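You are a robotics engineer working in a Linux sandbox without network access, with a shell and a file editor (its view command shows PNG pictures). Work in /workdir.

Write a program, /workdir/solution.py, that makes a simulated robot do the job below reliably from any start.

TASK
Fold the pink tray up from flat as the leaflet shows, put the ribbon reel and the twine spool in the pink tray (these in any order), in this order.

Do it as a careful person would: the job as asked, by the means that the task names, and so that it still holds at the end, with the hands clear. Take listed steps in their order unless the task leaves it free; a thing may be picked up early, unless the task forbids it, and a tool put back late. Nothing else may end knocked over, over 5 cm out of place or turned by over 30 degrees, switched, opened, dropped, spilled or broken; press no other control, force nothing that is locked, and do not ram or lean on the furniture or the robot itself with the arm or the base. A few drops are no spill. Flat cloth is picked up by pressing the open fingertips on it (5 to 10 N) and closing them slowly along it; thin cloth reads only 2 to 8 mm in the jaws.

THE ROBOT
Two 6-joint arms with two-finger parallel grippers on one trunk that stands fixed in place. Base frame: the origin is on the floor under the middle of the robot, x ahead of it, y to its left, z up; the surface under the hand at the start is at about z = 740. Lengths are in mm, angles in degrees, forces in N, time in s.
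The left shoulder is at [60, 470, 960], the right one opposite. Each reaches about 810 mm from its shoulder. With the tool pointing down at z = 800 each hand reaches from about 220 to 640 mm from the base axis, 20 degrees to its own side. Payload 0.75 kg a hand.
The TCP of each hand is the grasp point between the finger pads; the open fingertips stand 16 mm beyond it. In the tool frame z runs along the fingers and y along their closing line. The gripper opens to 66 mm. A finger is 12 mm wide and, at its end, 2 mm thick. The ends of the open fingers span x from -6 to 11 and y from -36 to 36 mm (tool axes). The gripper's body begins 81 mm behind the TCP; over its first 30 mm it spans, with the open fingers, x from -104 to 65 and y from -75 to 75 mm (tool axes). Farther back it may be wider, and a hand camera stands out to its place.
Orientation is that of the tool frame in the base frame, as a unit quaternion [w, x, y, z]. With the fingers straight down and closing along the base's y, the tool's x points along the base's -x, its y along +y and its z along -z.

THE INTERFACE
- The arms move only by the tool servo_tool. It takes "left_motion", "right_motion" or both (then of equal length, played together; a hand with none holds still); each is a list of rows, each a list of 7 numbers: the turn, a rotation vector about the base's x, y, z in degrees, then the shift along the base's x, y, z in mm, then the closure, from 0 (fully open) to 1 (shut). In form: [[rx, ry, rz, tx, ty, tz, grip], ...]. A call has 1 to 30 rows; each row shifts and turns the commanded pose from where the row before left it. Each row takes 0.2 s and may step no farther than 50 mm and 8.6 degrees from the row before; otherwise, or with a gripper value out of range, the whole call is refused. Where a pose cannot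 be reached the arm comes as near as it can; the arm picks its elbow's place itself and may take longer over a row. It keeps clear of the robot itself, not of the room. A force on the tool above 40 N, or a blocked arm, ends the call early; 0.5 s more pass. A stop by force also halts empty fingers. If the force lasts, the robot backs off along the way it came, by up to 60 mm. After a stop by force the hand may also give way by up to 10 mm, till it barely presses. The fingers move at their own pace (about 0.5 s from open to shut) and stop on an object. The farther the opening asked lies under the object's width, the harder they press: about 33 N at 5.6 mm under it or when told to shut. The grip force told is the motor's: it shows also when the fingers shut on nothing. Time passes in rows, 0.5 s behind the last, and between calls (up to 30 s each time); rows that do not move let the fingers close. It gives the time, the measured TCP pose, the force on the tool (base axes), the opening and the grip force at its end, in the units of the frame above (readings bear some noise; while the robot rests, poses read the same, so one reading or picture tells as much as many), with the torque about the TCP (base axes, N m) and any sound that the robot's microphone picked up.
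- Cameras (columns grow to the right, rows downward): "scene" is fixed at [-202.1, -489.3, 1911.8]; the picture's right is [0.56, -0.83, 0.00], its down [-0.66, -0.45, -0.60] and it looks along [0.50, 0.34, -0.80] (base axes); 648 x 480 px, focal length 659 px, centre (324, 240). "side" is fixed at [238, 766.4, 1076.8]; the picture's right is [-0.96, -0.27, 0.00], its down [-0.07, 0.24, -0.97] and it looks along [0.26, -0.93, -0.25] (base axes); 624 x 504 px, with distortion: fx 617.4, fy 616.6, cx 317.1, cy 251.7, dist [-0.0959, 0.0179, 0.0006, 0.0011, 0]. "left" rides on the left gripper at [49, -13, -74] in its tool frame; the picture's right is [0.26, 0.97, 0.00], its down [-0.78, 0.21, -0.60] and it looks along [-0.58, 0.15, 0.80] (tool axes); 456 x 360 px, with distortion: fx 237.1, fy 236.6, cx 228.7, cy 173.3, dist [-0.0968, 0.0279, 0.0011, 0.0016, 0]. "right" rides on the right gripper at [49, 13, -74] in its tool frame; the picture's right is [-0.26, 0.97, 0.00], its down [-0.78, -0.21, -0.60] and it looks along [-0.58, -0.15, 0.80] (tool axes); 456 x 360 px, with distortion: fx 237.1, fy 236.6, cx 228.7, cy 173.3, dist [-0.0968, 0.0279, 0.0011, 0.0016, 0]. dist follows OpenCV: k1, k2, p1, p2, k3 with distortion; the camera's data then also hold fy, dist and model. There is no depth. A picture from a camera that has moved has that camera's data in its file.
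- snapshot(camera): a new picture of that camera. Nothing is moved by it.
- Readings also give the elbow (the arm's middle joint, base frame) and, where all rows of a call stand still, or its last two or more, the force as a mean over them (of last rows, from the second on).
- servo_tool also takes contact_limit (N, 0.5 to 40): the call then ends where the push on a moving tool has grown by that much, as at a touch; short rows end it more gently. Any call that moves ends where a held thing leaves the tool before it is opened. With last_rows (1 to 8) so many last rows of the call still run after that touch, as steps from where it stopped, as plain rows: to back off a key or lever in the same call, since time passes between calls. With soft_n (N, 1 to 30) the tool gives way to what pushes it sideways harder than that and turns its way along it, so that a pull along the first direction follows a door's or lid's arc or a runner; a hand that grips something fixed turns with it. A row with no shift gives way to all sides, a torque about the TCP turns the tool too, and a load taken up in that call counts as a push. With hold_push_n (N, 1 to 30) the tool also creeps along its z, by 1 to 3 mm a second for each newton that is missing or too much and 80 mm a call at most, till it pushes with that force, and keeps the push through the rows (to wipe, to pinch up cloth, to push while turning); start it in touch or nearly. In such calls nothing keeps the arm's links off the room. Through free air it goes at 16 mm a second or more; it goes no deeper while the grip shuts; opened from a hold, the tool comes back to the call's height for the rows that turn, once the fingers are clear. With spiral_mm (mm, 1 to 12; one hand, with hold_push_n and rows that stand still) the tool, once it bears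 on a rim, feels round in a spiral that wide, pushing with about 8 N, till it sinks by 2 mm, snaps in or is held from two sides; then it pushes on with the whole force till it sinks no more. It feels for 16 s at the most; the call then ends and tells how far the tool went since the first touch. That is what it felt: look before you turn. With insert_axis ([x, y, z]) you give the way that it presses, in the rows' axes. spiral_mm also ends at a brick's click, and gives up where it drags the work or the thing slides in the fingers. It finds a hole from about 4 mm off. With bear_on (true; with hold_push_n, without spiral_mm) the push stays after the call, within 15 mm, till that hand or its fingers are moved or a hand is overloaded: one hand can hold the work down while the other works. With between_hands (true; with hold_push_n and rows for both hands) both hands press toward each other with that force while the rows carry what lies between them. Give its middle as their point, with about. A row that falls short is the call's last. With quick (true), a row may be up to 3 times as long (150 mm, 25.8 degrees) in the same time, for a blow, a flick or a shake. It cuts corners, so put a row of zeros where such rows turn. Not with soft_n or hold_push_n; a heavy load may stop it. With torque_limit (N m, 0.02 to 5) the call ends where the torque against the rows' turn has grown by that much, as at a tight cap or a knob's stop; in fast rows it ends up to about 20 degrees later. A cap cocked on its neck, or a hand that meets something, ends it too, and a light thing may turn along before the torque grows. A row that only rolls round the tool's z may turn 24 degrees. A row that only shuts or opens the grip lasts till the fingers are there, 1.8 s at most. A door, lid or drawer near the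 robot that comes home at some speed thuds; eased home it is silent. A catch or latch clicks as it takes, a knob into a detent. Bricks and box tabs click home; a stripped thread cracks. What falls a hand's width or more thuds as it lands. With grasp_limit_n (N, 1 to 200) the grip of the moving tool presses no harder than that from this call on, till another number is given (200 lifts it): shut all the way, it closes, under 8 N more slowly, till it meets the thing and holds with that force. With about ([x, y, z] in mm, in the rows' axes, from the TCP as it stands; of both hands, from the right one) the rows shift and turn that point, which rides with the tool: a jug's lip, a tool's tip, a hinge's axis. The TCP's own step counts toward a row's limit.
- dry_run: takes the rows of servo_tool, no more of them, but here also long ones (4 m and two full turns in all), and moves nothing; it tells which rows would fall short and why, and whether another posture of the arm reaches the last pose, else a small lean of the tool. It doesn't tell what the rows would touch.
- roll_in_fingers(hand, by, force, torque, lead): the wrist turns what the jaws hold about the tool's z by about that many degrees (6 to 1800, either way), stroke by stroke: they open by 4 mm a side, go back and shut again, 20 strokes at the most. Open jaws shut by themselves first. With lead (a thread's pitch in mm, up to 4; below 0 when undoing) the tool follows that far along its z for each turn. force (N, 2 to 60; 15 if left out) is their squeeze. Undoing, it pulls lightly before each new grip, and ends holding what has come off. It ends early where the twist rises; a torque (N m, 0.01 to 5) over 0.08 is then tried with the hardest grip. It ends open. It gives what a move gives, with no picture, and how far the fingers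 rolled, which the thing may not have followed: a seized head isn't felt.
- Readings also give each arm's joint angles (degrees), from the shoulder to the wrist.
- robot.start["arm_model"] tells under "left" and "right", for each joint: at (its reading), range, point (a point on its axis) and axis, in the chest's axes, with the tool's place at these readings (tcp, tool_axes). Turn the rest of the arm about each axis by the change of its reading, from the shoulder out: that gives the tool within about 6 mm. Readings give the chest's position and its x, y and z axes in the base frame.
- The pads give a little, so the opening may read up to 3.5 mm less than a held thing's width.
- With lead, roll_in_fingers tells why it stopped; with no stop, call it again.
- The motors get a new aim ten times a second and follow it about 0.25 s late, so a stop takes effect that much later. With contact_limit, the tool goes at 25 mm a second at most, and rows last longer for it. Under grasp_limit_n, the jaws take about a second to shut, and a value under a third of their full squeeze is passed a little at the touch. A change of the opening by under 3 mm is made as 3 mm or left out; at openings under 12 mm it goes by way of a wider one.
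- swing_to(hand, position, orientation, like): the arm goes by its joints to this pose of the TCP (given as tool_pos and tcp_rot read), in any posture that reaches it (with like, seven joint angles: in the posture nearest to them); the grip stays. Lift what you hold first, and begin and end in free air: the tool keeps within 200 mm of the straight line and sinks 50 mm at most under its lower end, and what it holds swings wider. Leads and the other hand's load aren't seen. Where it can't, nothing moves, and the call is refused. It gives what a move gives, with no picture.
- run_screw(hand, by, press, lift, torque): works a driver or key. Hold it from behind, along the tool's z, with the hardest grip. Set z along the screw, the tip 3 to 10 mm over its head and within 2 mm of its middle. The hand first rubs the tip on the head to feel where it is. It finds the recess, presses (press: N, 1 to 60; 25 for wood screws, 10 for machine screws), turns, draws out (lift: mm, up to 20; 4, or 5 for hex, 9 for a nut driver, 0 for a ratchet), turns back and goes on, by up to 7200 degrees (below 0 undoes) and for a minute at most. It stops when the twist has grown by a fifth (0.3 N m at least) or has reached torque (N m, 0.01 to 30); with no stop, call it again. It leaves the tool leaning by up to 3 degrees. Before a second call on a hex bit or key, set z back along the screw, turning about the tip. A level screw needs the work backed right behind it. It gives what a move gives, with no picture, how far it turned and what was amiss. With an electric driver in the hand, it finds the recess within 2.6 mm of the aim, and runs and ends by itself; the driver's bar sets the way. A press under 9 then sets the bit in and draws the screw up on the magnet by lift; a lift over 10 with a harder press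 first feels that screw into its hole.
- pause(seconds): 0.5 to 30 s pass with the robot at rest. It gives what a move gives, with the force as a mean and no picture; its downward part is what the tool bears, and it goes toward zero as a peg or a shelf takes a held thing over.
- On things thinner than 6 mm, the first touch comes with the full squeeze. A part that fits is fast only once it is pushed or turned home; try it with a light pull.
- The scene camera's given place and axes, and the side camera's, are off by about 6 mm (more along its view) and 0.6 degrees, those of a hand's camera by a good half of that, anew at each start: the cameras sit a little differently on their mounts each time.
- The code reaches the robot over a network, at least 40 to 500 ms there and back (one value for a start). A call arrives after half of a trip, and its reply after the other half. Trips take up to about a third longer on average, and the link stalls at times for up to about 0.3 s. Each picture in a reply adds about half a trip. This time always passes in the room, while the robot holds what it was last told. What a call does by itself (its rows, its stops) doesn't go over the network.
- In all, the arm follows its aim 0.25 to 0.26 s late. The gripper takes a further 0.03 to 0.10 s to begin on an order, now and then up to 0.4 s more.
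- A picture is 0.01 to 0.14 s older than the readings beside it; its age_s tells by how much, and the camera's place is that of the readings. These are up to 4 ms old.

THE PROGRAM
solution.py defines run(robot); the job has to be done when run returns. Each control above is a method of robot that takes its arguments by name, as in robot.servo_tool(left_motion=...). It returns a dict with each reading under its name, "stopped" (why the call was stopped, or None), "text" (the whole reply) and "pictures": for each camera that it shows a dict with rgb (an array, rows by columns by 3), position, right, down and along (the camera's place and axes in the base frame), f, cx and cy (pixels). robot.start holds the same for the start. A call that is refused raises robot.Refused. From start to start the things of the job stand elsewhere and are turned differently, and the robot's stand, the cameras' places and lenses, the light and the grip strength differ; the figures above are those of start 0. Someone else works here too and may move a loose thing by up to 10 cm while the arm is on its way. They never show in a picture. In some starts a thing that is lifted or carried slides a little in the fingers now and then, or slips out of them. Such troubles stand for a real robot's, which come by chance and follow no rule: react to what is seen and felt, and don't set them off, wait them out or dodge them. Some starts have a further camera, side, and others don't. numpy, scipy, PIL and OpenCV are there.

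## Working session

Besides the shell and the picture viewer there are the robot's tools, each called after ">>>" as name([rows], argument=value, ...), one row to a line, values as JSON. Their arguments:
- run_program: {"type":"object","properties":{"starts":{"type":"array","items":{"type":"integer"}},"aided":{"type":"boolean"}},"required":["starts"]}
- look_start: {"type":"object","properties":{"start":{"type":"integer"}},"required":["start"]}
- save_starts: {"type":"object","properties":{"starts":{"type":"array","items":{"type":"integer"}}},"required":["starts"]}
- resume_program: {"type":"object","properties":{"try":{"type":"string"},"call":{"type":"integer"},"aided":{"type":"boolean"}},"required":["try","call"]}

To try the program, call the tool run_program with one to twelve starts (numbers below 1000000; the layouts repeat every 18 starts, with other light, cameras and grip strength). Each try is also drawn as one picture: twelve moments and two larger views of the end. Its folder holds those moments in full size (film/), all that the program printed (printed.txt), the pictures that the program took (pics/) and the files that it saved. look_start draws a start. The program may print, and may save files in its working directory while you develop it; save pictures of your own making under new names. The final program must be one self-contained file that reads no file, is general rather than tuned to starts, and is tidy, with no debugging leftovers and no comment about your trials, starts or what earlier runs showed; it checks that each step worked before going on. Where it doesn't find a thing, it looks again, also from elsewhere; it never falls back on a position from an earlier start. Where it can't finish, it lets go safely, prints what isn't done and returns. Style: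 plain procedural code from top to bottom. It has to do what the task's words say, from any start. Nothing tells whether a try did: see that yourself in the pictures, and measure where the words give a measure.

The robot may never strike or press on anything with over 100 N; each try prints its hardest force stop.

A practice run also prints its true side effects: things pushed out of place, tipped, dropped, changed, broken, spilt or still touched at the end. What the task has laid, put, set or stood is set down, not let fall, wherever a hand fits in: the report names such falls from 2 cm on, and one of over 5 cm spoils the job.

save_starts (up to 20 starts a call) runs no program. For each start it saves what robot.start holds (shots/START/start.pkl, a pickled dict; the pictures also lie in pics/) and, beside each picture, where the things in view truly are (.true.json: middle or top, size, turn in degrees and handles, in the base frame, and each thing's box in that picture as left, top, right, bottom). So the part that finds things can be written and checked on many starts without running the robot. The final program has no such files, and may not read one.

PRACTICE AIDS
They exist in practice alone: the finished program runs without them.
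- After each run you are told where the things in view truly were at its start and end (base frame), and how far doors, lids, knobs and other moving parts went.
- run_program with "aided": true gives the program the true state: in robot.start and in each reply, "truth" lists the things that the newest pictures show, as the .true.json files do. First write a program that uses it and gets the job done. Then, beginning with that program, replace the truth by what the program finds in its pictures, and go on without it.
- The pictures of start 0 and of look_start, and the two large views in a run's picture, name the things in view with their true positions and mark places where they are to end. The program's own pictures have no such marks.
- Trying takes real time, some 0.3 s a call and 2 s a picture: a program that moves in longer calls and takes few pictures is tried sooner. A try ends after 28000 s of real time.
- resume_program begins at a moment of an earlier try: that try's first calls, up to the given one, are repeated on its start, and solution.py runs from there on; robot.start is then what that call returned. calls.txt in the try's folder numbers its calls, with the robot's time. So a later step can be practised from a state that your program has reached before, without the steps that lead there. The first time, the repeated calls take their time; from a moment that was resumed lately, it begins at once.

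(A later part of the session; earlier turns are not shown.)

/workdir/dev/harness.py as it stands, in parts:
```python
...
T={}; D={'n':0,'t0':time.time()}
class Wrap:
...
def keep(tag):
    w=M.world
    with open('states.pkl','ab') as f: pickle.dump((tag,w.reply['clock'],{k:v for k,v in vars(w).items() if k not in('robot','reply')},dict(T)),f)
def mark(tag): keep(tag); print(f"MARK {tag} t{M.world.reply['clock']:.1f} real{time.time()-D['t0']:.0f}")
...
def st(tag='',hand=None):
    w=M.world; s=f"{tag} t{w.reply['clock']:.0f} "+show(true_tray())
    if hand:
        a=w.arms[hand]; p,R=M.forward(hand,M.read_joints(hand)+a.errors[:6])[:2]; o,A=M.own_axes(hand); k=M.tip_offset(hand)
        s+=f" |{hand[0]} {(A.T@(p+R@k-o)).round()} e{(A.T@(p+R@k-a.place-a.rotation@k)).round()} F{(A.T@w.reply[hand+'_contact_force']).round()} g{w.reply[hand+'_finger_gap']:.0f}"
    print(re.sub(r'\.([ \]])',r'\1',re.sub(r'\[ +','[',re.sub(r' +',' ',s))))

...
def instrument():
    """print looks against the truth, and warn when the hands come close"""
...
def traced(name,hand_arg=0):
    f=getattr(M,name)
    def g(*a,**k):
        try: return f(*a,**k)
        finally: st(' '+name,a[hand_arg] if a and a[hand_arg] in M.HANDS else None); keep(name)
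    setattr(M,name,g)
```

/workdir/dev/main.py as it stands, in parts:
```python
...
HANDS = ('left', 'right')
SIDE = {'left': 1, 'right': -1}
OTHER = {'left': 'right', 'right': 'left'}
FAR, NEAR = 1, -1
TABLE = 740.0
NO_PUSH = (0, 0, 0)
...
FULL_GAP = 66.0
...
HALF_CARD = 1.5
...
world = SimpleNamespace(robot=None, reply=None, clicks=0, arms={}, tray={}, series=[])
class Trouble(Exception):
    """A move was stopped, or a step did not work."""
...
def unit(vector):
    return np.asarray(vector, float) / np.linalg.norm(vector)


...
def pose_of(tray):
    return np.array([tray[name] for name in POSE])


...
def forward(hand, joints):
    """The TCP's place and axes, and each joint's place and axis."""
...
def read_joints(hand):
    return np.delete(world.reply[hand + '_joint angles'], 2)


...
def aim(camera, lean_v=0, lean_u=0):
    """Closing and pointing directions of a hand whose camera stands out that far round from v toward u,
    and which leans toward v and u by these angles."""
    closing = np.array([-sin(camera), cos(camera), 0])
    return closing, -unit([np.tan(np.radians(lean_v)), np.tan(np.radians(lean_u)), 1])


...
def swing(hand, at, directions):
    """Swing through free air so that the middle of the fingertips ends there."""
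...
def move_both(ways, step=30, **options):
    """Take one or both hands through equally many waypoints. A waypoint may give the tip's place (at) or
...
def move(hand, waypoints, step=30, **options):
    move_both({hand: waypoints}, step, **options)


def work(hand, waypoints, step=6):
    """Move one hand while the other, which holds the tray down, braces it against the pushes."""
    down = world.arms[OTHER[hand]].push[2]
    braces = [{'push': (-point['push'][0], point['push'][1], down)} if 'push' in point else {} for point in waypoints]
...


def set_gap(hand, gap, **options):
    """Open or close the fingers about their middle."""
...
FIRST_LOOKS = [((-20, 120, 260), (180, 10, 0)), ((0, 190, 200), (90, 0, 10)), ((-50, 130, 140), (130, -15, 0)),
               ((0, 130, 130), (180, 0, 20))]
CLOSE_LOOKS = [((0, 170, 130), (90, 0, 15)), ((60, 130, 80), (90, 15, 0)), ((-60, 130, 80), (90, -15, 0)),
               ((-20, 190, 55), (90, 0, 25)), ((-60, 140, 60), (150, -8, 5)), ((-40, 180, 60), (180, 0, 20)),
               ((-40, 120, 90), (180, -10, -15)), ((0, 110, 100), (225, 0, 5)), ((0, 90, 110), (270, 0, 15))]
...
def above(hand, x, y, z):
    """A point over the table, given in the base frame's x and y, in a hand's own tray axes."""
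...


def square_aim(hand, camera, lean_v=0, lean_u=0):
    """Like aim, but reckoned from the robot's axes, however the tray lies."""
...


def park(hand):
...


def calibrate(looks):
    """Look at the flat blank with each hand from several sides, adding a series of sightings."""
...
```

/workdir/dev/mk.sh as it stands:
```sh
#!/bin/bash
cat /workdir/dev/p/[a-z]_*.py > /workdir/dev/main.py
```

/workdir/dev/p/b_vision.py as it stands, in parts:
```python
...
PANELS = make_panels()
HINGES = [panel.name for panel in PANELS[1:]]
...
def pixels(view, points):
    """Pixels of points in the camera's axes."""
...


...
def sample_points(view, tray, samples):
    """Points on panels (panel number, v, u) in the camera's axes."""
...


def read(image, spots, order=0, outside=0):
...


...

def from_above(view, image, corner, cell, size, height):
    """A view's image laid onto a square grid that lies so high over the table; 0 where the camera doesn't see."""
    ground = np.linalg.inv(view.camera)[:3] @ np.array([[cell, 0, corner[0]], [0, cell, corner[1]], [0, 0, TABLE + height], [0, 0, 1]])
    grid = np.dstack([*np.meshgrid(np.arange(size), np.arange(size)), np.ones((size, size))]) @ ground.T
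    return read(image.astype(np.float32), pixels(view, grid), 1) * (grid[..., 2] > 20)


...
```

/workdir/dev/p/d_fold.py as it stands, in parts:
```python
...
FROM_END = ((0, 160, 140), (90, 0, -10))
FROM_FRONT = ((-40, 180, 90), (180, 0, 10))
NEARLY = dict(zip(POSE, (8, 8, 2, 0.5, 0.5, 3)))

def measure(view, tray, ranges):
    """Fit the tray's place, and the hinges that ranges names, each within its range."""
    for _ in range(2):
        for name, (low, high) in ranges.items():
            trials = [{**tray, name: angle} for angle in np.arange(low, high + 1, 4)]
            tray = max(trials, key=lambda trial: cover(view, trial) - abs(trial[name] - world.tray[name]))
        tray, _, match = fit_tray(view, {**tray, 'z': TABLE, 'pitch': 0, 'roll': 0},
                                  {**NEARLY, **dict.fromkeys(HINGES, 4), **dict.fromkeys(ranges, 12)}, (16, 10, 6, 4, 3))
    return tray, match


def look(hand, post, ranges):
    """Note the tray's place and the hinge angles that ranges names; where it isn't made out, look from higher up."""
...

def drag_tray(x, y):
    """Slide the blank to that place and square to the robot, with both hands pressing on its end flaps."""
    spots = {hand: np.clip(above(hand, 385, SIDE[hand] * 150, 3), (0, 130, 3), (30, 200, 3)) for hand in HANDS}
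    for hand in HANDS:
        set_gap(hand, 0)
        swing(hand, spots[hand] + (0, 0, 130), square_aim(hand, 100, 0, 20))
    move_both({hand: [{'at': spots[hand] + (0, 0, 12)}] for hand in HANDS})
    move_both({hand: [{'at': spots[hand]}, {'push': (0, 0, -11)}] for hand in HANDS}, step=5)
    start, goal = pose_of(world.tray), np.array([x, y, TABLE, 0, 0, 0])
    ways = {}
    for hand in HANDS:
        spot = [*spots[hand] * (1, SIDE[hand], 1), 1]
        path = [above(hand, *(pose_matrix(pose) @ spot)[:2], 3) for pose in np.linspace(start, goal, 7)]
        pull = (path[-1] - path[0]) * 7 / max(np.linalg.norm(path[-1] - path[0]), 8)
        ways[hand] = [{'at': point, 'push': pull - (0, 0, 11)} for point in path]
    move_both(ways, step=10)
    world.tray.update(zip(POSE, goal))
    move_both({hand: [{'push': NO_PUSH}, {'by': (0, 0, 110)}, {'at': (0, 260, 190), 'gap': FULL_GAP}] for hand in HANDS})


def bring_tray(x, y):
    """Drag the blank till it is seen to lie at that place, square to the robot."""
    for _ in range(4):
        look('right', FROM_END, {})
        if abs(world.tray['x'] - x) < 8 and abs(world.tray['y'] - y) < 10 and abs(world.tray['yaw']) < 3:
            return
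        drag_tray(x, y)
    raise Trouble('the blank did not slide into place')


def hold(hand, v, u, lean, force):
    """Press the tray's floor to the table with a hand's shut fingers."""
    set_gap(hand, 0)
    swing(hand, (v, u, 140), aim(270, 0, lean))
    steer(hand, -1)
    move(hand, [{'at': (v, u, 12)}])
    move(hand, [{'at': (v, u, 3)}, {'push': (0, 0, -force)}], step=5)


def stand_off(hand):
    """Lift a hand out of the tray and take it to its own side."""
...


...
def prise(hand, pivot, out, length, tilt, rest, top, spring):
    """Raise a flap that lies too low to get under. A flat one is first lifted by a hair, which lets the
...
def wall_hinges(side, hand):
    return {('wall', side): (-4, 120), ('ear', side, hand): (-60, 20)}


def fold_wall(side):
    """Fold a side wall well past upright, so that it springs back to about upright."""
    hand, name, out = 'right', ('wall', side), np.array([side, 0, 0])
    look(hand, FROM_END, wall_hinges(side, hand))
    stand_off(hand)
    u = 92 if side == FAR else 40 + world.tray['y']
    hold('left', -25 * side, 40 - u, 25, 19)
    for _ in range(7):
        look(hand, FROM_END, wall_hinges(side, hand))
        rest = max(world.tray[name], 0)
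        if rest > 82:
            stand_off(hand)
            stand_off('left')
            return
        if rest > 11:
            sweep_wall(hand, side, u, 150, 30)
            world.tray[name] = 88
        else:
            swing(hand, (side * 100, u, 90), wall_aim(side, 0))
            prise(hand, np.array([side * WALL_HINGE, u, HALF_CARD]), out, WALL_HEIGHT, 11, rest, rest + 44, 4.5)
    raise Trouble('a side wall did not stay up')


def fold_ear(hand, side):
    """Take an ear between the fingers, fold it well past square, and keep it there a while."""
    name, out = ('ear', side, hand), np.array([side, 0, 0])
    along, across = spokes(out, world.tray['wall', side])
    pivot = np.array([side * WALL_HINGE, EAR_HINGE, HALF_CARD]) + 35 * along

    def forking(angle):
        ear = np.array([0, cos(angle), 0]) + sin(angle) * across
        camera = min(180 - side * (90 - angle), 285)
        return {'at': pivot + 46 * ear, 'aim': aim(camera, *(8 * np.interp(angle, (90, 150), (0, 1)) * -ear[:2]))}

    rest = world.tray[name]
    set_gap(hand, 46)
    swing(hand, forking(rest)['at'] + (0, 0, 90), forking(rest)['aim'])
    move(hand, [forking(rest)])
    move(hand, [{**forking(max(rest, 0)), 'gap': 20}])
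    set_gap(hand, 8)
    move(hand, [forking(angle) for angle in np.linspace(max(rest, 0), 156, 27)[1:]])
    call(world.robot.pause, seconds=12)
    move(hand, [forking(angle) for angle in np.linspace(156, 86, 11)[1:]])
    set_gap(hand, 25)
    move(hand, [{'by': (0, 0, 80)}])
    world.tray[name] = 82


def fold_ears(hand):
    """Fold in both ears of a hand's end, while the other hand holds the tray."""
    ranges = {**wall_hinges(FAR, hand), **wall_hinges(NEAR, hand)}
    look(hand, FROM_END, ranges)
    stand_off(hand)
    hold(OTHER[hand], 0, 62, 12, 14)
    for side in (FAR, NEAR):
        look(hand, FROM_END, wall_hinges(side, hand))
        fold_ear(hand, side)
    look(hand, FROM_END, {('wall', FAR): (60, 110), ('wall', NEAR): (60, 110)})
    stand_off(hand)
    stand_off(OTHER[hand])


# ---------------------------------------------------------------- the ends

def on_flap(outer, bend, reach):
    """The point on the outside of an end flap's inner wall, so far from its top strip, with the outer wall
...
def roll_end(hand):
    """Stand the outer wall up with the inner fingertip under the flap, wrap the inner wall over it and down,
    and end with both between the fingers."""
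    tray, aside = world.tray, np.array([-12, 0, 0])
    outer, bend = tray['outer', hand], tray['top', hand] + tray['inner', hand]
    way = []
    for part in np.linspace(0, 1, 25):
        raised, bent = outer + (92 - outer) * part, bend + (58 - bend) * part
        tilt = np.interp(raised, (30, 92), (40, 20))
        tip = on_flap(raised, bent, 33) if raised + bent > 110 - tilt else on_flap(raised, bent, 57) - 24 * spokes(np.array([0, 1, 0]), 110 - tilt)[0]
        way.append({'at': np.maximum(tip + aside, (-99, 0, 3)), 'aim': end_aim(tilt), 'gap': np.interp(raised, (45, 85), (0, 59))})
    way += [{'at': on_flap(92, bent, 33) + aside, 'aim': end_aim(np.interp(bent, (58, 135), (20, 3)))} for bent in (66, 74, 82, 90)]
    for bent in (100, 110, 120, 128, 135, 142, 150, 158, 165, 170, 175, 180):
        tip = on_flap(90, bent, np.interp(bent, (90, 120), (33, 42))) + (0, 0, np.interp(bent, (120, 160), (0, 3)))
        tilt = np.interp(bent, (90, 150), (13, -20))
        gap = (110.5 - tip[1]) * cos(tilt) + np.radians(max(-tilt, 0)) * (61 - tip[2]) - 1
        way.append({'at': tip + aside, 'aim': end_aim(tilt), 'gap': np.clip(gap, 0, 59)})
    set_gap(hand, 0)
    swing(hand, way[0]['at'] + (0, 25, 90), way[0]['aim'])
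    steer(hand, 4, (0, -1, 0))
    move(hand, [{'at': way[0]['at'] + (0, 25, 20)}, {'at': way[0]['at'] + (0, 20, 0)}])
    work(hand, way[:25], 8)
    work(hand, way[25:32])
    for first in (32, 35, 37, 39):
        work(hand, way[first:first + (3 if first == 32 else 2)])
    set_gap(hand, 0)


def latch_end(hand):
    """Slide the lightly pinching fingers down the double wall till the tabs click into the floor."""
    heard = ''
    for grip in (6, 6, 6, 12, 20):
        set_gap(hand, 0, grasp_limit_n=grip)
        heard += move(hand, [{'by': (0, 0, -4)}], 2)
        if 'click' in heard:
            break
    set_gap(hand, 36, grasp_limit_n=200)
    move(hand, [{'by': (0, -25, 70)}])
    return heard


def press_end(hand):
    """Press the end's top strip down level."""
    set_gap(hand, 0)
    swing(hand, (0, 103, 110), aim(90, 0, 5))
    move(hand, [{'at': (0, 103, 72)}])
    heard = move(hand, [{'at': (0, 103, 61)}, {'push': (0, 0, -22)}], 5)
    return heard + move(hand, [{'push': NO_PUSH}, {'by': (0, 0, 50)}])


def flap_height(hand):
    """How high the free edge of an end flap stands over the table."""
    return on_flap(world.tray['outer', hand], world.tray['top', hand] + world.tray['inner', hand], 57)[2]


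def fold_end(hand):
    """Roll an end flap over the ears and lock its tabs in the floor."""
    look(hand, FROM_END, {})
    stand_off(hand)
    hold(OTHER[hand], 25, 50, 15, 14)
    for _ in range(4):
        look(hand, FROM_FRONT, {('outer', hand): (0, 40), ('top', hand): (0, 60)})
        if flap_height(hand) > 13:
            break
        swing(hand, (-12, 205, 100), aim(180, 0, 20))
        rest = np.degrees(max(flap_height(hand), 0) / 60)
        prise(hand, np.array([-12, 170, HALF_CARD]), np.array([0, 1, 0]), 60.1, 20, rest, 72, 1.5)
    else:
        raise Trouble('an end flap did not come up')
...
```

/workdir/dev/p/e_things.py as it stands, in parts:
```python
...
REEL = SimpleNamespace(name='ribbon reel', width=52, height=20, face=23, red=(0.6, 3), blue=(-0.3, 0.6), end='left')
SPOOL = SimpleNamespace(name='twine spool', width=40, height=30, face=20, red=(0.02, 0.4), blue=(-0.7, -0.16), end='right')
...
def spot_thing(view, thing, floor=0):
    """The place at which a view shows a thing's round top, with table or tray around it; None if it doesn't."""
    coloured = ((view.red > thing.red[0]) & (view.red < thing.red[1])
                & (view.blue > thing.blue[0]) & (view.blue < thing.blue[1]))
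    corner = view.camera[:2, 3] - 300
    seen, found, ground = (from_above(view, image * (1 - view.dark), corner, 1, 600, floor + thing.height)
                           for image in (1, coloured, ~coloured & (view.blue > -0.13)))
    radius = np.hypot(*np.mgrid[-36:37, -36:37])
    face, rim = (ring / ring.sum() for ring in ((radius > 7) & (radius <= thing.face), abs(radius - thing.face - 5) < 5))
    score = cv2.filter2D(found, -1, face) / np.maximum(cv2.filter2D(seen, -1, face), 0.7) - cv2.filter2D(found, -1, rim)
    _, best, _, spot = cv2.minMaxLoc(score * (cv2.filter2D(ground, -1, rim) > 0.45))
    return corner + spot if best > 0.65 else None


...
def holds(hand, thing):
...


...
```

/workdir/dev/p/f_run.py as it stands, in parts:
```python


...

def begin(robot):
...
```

```bash
cd /workdir; python3 - <<'E'
p='dev/p/e_things.py'; s=open(p).read()
s=s.replace("corner = view.camera[:2, 3] - 300","corner = np.maximum(view.camera[:2, 3] - 300, (240, -np.inf))").replace("best > 0.65","best > 0.72")
open(p,'w').write(s)

p='dev/p/b_vision.py'; s=open(p).read()
s=s.replace('''def from_above(''','''def trace_ear(view, tray, name):
    """The angle of an ear whose grey cut edge shows against the pink; else the angle as given."""
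    grey = cv2.morphologyEx(view.red, cv2.MORPH_BLACKHAT, np.ones((9, 9), np.uint8))
    grey = cv2.GaussianBlur(grey, (0, 0), 1.2) * (1 - view.dark)
    number = HINGES.index(name) + 1
    edge = np.insert(np.linspace(*PANELS[number].outline[1:3], 12)[3:], 0, number, axis=1)
    clarity, angle = max((np.median(read(grey, pixels(view, sample_points(view, {**tray, name: angle}, edge)), 1)), angle)
                         for angle in range(10, 130, 2))
    return angle if clarity > 0.05 else tray[name]


def from_above(''')
open(p,'w').write(s)

p='dev/p/d_fold.py'; s=open(p).read()
s=s.replace('''(16, 10, 6, 4, 3))
    return tray, match''','''(16, 10, 6, 4, 3))
    return {**tray, **{name: trace_ear(view, tray, name) for name in ranges if name[0] == 'ear'}}, match''')
old=s[s.index("def drag_tray"):s.index("    move_both({hand: [{'at': spots[hand] + (0, 0, 12)}]")]
s=s.replace(old,'''def drag_tray(x, y):
    """Slide the tray to that place and square to the robot, with both hands pressing on its end flaps,
    or on its floor once an end is raised."""
    flat = all(world.tray['outer', hand] < 5 for hand in HANDS)
    spots = {hand: np.clip(above(hand, 385, SIDE[hand] * 150, 3), (0, 130, 3), (30, 200, 3)) if flat else np.array([0, 58, 3])
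             for hand in HANDS}
    for hand in HANDS:
        set_gap(hand, 0)
        swing(hand, spots[hand] + (0, 0, 130), square_aim(hand, 100, 0, 20) if flat else aim(270, 0, 18))
''')
old=s[s.index("def bring_tray"):s.index("def hold(")]
s=s.replace(old,'''def bring_tray(x, y, slack):
    """Drag the tray till it is seen to lie within so much of that place, square to the robot."""
    for _ in range(4):
        look('right', FROM_END, {})
        if np.all(abs(pose_of(world.tray)[[0, 1, 5]] - (x, y, 0)) < slack * np.array([1, 1.25, 0.4])):
            stand_off('right')
            return
        drag_tray(x, y)
    raise Trouble('the tray did not slide into place')


''')
s=s.replace("('ear', side, hand): (-60, 20)}","('ear', side, hand): (-60, 100)}")
s=s.replace('''    look(hand, FROM_END, wall_hinges(side, hand))
    stand_off(hand)
    u = 92''','''    bring_tray(*WALL_PLACES[side], 8)
    u = 92''')
s=s.replace('''NEARLY = dict(''','''WALL_PLACES = {FAR: (335, -20), NEAR: (385, -20)}
END_PLACE = (350, -10)
NEARLY = dict(''')
s=s.replace("+ 35 * along","+ 24 * along").replace("forking(rest)['at'] + (0, 0, 90)","forking(rest)['at'] + (0, 0, 100)").replace("""    move(hand, [{'by': (0, 0, 80)}])
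    world.tray[name] = 82""","""    move(hand, [{'by': (0, 0, 90)}])
    world.tray[name] = 82""")
old=s[s.index("def fold_ears"):s.index("# ---------------------------------------------------------------- the ends")]
s=s.replace(old,'''def fold_ears(hand):
    """Fold in both ears of a hand's end, while the other hand holds the tray."""
    bring_tray(*END_PLACE, 15)
    hold(OTHER[hand], 0, 62, 12, 14)
    for _ in range(5):
        look(hand, FROM_END, {**wall_hinges(FAR, hand), **wall_hinges(NEAR, hand)})
        sides = [side for side in (FAR, NEAR) if world.tray['ear', side, hand] < 72]
        if not sides:
            stand_off(hand)
            stand_off(OTHER[hand])
            return
        fold_ear(hand, sides[0])
    raise Trouble('an ear did not stay in')


''')
old=s[s.index("def latch_end"):]
s=s.replace(old,'''def latch_end(hand):
    """Pinch the double wall, and slide the lightly pinching fingers down it till the tabs click into the floor."""
    clicks = world.clicks
    set_gap(hand, 0)
    for grip in (6, 6, 6, 12, 20):
        set_gap(hand, 0, grasp_limit_n=grip)
        move(hand, [{'by': (0, 0, -4)}], 2)
        if world.clicks > clicks:
            break
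    set_gap(hand, 36, grasp_limit_n=200)
    move(hand, [{'by': (0, -25, 70)}])


def press_end(hand):
    """Press the end's top strip down level."""
    set_gap(hand, 0)
    swing(hand, (0, 103, 110), aim(90))
    move(hand, [{'at': (0, 103, 72)}])
    move(hand, [{'at': (0, 103, 61)}, {'push': (0, 0, -22)}], 5)
    move(hand, [{'push': NO_PUSH}, {'by': (0, 0, 50)}])


def flap_height(hand):
    """How high the free edge of an end flap stands over the table."""
    return on_flap(world.tray['outer', hand], world.tray['top', hand] + world.tray['inner', hand], 57)[2]


def raise_flap(hand):
    """Prise an end flap up till a fingertip fits under it."""
    for _ in range(4):
        look(hand, FROM_FRONT, {('outer', hand): (0, 40), ('top', hand): (0, 60)})
        if flap_height(hand) > 13:
            return
        swing(hand, (-12, 205, 100), aim(180, 0, 20))
        rest = np.degrees(max(flap_height(hand), 0) / 60)
        prise(hand, np.array([-12, 170, HALF_CARD]), np.array([0, 1, 0]), 60.1, 20, rest, 72, 1.5)
    raise Trouble('an end flap did not come up')


def fold_end(hand):
    """Roll an end flap over the ears and lock its tabs in the floor."""
    bring_tray(*END_PLACE, 15)
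    hold(OTHER[hand], 25, 50, 15, 14)
    raise_flap(hand)
    clicks = world.clicks
    roll_end(hand)
    latch_end(hand)
    world.tray.update({('outer', hand): 90, ('top', hand): 90, ('inner', hand): 90})
    stand_off(hand)
    stand_off(OTHER[hand])
    look(hand, FROM_END, {('outer', hand): (0, 100)})
    if world.tray['outer', hand] > 82:
        press_end(hand)
    stand_off(hand)
    if world.clicks == clicks or world.tray['outer', hand] <= 82:
        raise Trouble('an end did not lock')
''')
s=s.replace("""        work(hand, way[first:first + (3 if first == 32 else 2)])
    set_gap(hand, 0)
""","""        work(hand, way[first:first + (3 if first == 32 else 2)])
""")
open(p,'w').write(s)

p='dev/p/f_run.py'; s=open(p).read()
s+='''

def withdraw():
    """Take both hands up and aside from wherever a step broke off, the one that holds the tray down last."""
    for hand in sorted(HANDS, key=lambda hand: -world.arms[hand].push[2]):
        arm = world.arms[hand]
        place, rotation = forward(hand, read_joints(hand))[:2]
        gap = world.reply[hand + '_finger_gap']
        carrying = any(holds(hand, thing) for thing in (REEL, SPOOL))
        if not carrying:
            arm.gap = min(gap + 15, FULL_GAP) if gap > 3 else 0
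        grip = 1 - arm.gap / FULL_GAP
        rise = unit([0, 0, 1] - rotation[:, 2]) * max(TABLE + 170 - place[2], 0) / 12
        rows = [[0] * 6 + [grip]] * 3 + [[0, 0, 0, *rise.tolist(), grip]] * 12
        world.reply = world.robot.servo_tool(**{hand + '_motion': rows}, grasp_limit_n=12 if carrying else 200)
    for hand in HANDS:
        park(hand)


def attempt(title, step, *arguments):
    """Do a step; where it goes wrong, draw back and do it anew. Gives whether it was done."""
    for _ in range(4):
        try:
            step(*arguments)
            return True
        except Trouble as trouble:
            print(f'Trying to {title}: {trouble}')
        try:
            withdraw()
        except (Trouble, world.robot.Refused) as trouble:
            print(f'Drawing back: {trouble}')
    return False


def find_blank():
    """Find the blank, bring it near, and calibrate both arms on it."""
    for hand in HANDS:
        park(hand)
    calibrate(FIRST_LOOKS)
    drag_tray(*WALL_PLACES[FAR])
    bring_tray(*WALL_PLACES[FAR], 8)
    park('right')
    calibrate(CLOSE_LOOKS)


def run(robot):
    begin(robot)
    steps = [('find the blank', find_blank),
             ('fold the far wall', fold_wall, FAR), ('fold the near wall', fold_wall, NEAR),
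             ('fold the right ears', fold_ears, 'right'), ('fold the left ears', fold_ears, 'left'),
             ('fold the left end', fold_end, 'left'), ('fold the right end', fold_end, 'right'),
             ('put the ribbon reel in the tray', put_thing, REEL), ('put the twine spool in the tray', put_thing, SPOOL)]
    while steps and attempt(*steps[0]):
        steps.pop(0)
    if steps:
        print('Not done: ' + '; '.join(title for title, *_ in steps))
    else:
        print('The tray is folded, and the ribbon reel and the twine spool stand in it.')
'''
open(p,'w').write(s)
E
dev/mk.sh
cat >> dev/harness.py <<'E'
def standard():
    """the usual tracing for a whole run"""
    instrument()
    for n in ('latch_end','press_end'): traced(n)
    attempt=M.attempt; spot=M.spot_thing; wd=M.withdraw; take=M.take_thing; down=M.set_down
    def attempt2(title,*a):
        r=attempt(title,*a); mark(title.replace(' ','_')); return r
    def spot2(v,th,floor=0):
        p=spot(v,th,floor); t=T.get(th.name)
        print(f" spot v{D['n']} t{M.world.reply['clock']:.0f} {th.name[:5]}",None if p is None else p.round(),t and (t['centre'],t['tilt'])); return p
    def wd2():
        import traceback; st(' trouble'); wd(); st(' withdrawn'); keep('withdrawn')
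    def take2(h,th,p):
        try: return take(h,th,p)
        finally: st(' took',h)
    M.attempt=attempt2; M.spot_thing=spot2; M.withdraw=wd2; M.take_thing=take2
def tail():
    st('END'); print('.\n'*1)
E
cat > solution.py <<'E'
import sys; sys.path.insert(0,'/workdir/dev')
from harness import *
def run(robot):
    standard(); M.run(Wrap(robot)); tail()
E
python3 -c "
import sys; sys.path.insert(0,'dev'); import main; print('ok')"; nproc
```

```text
ok
2
```

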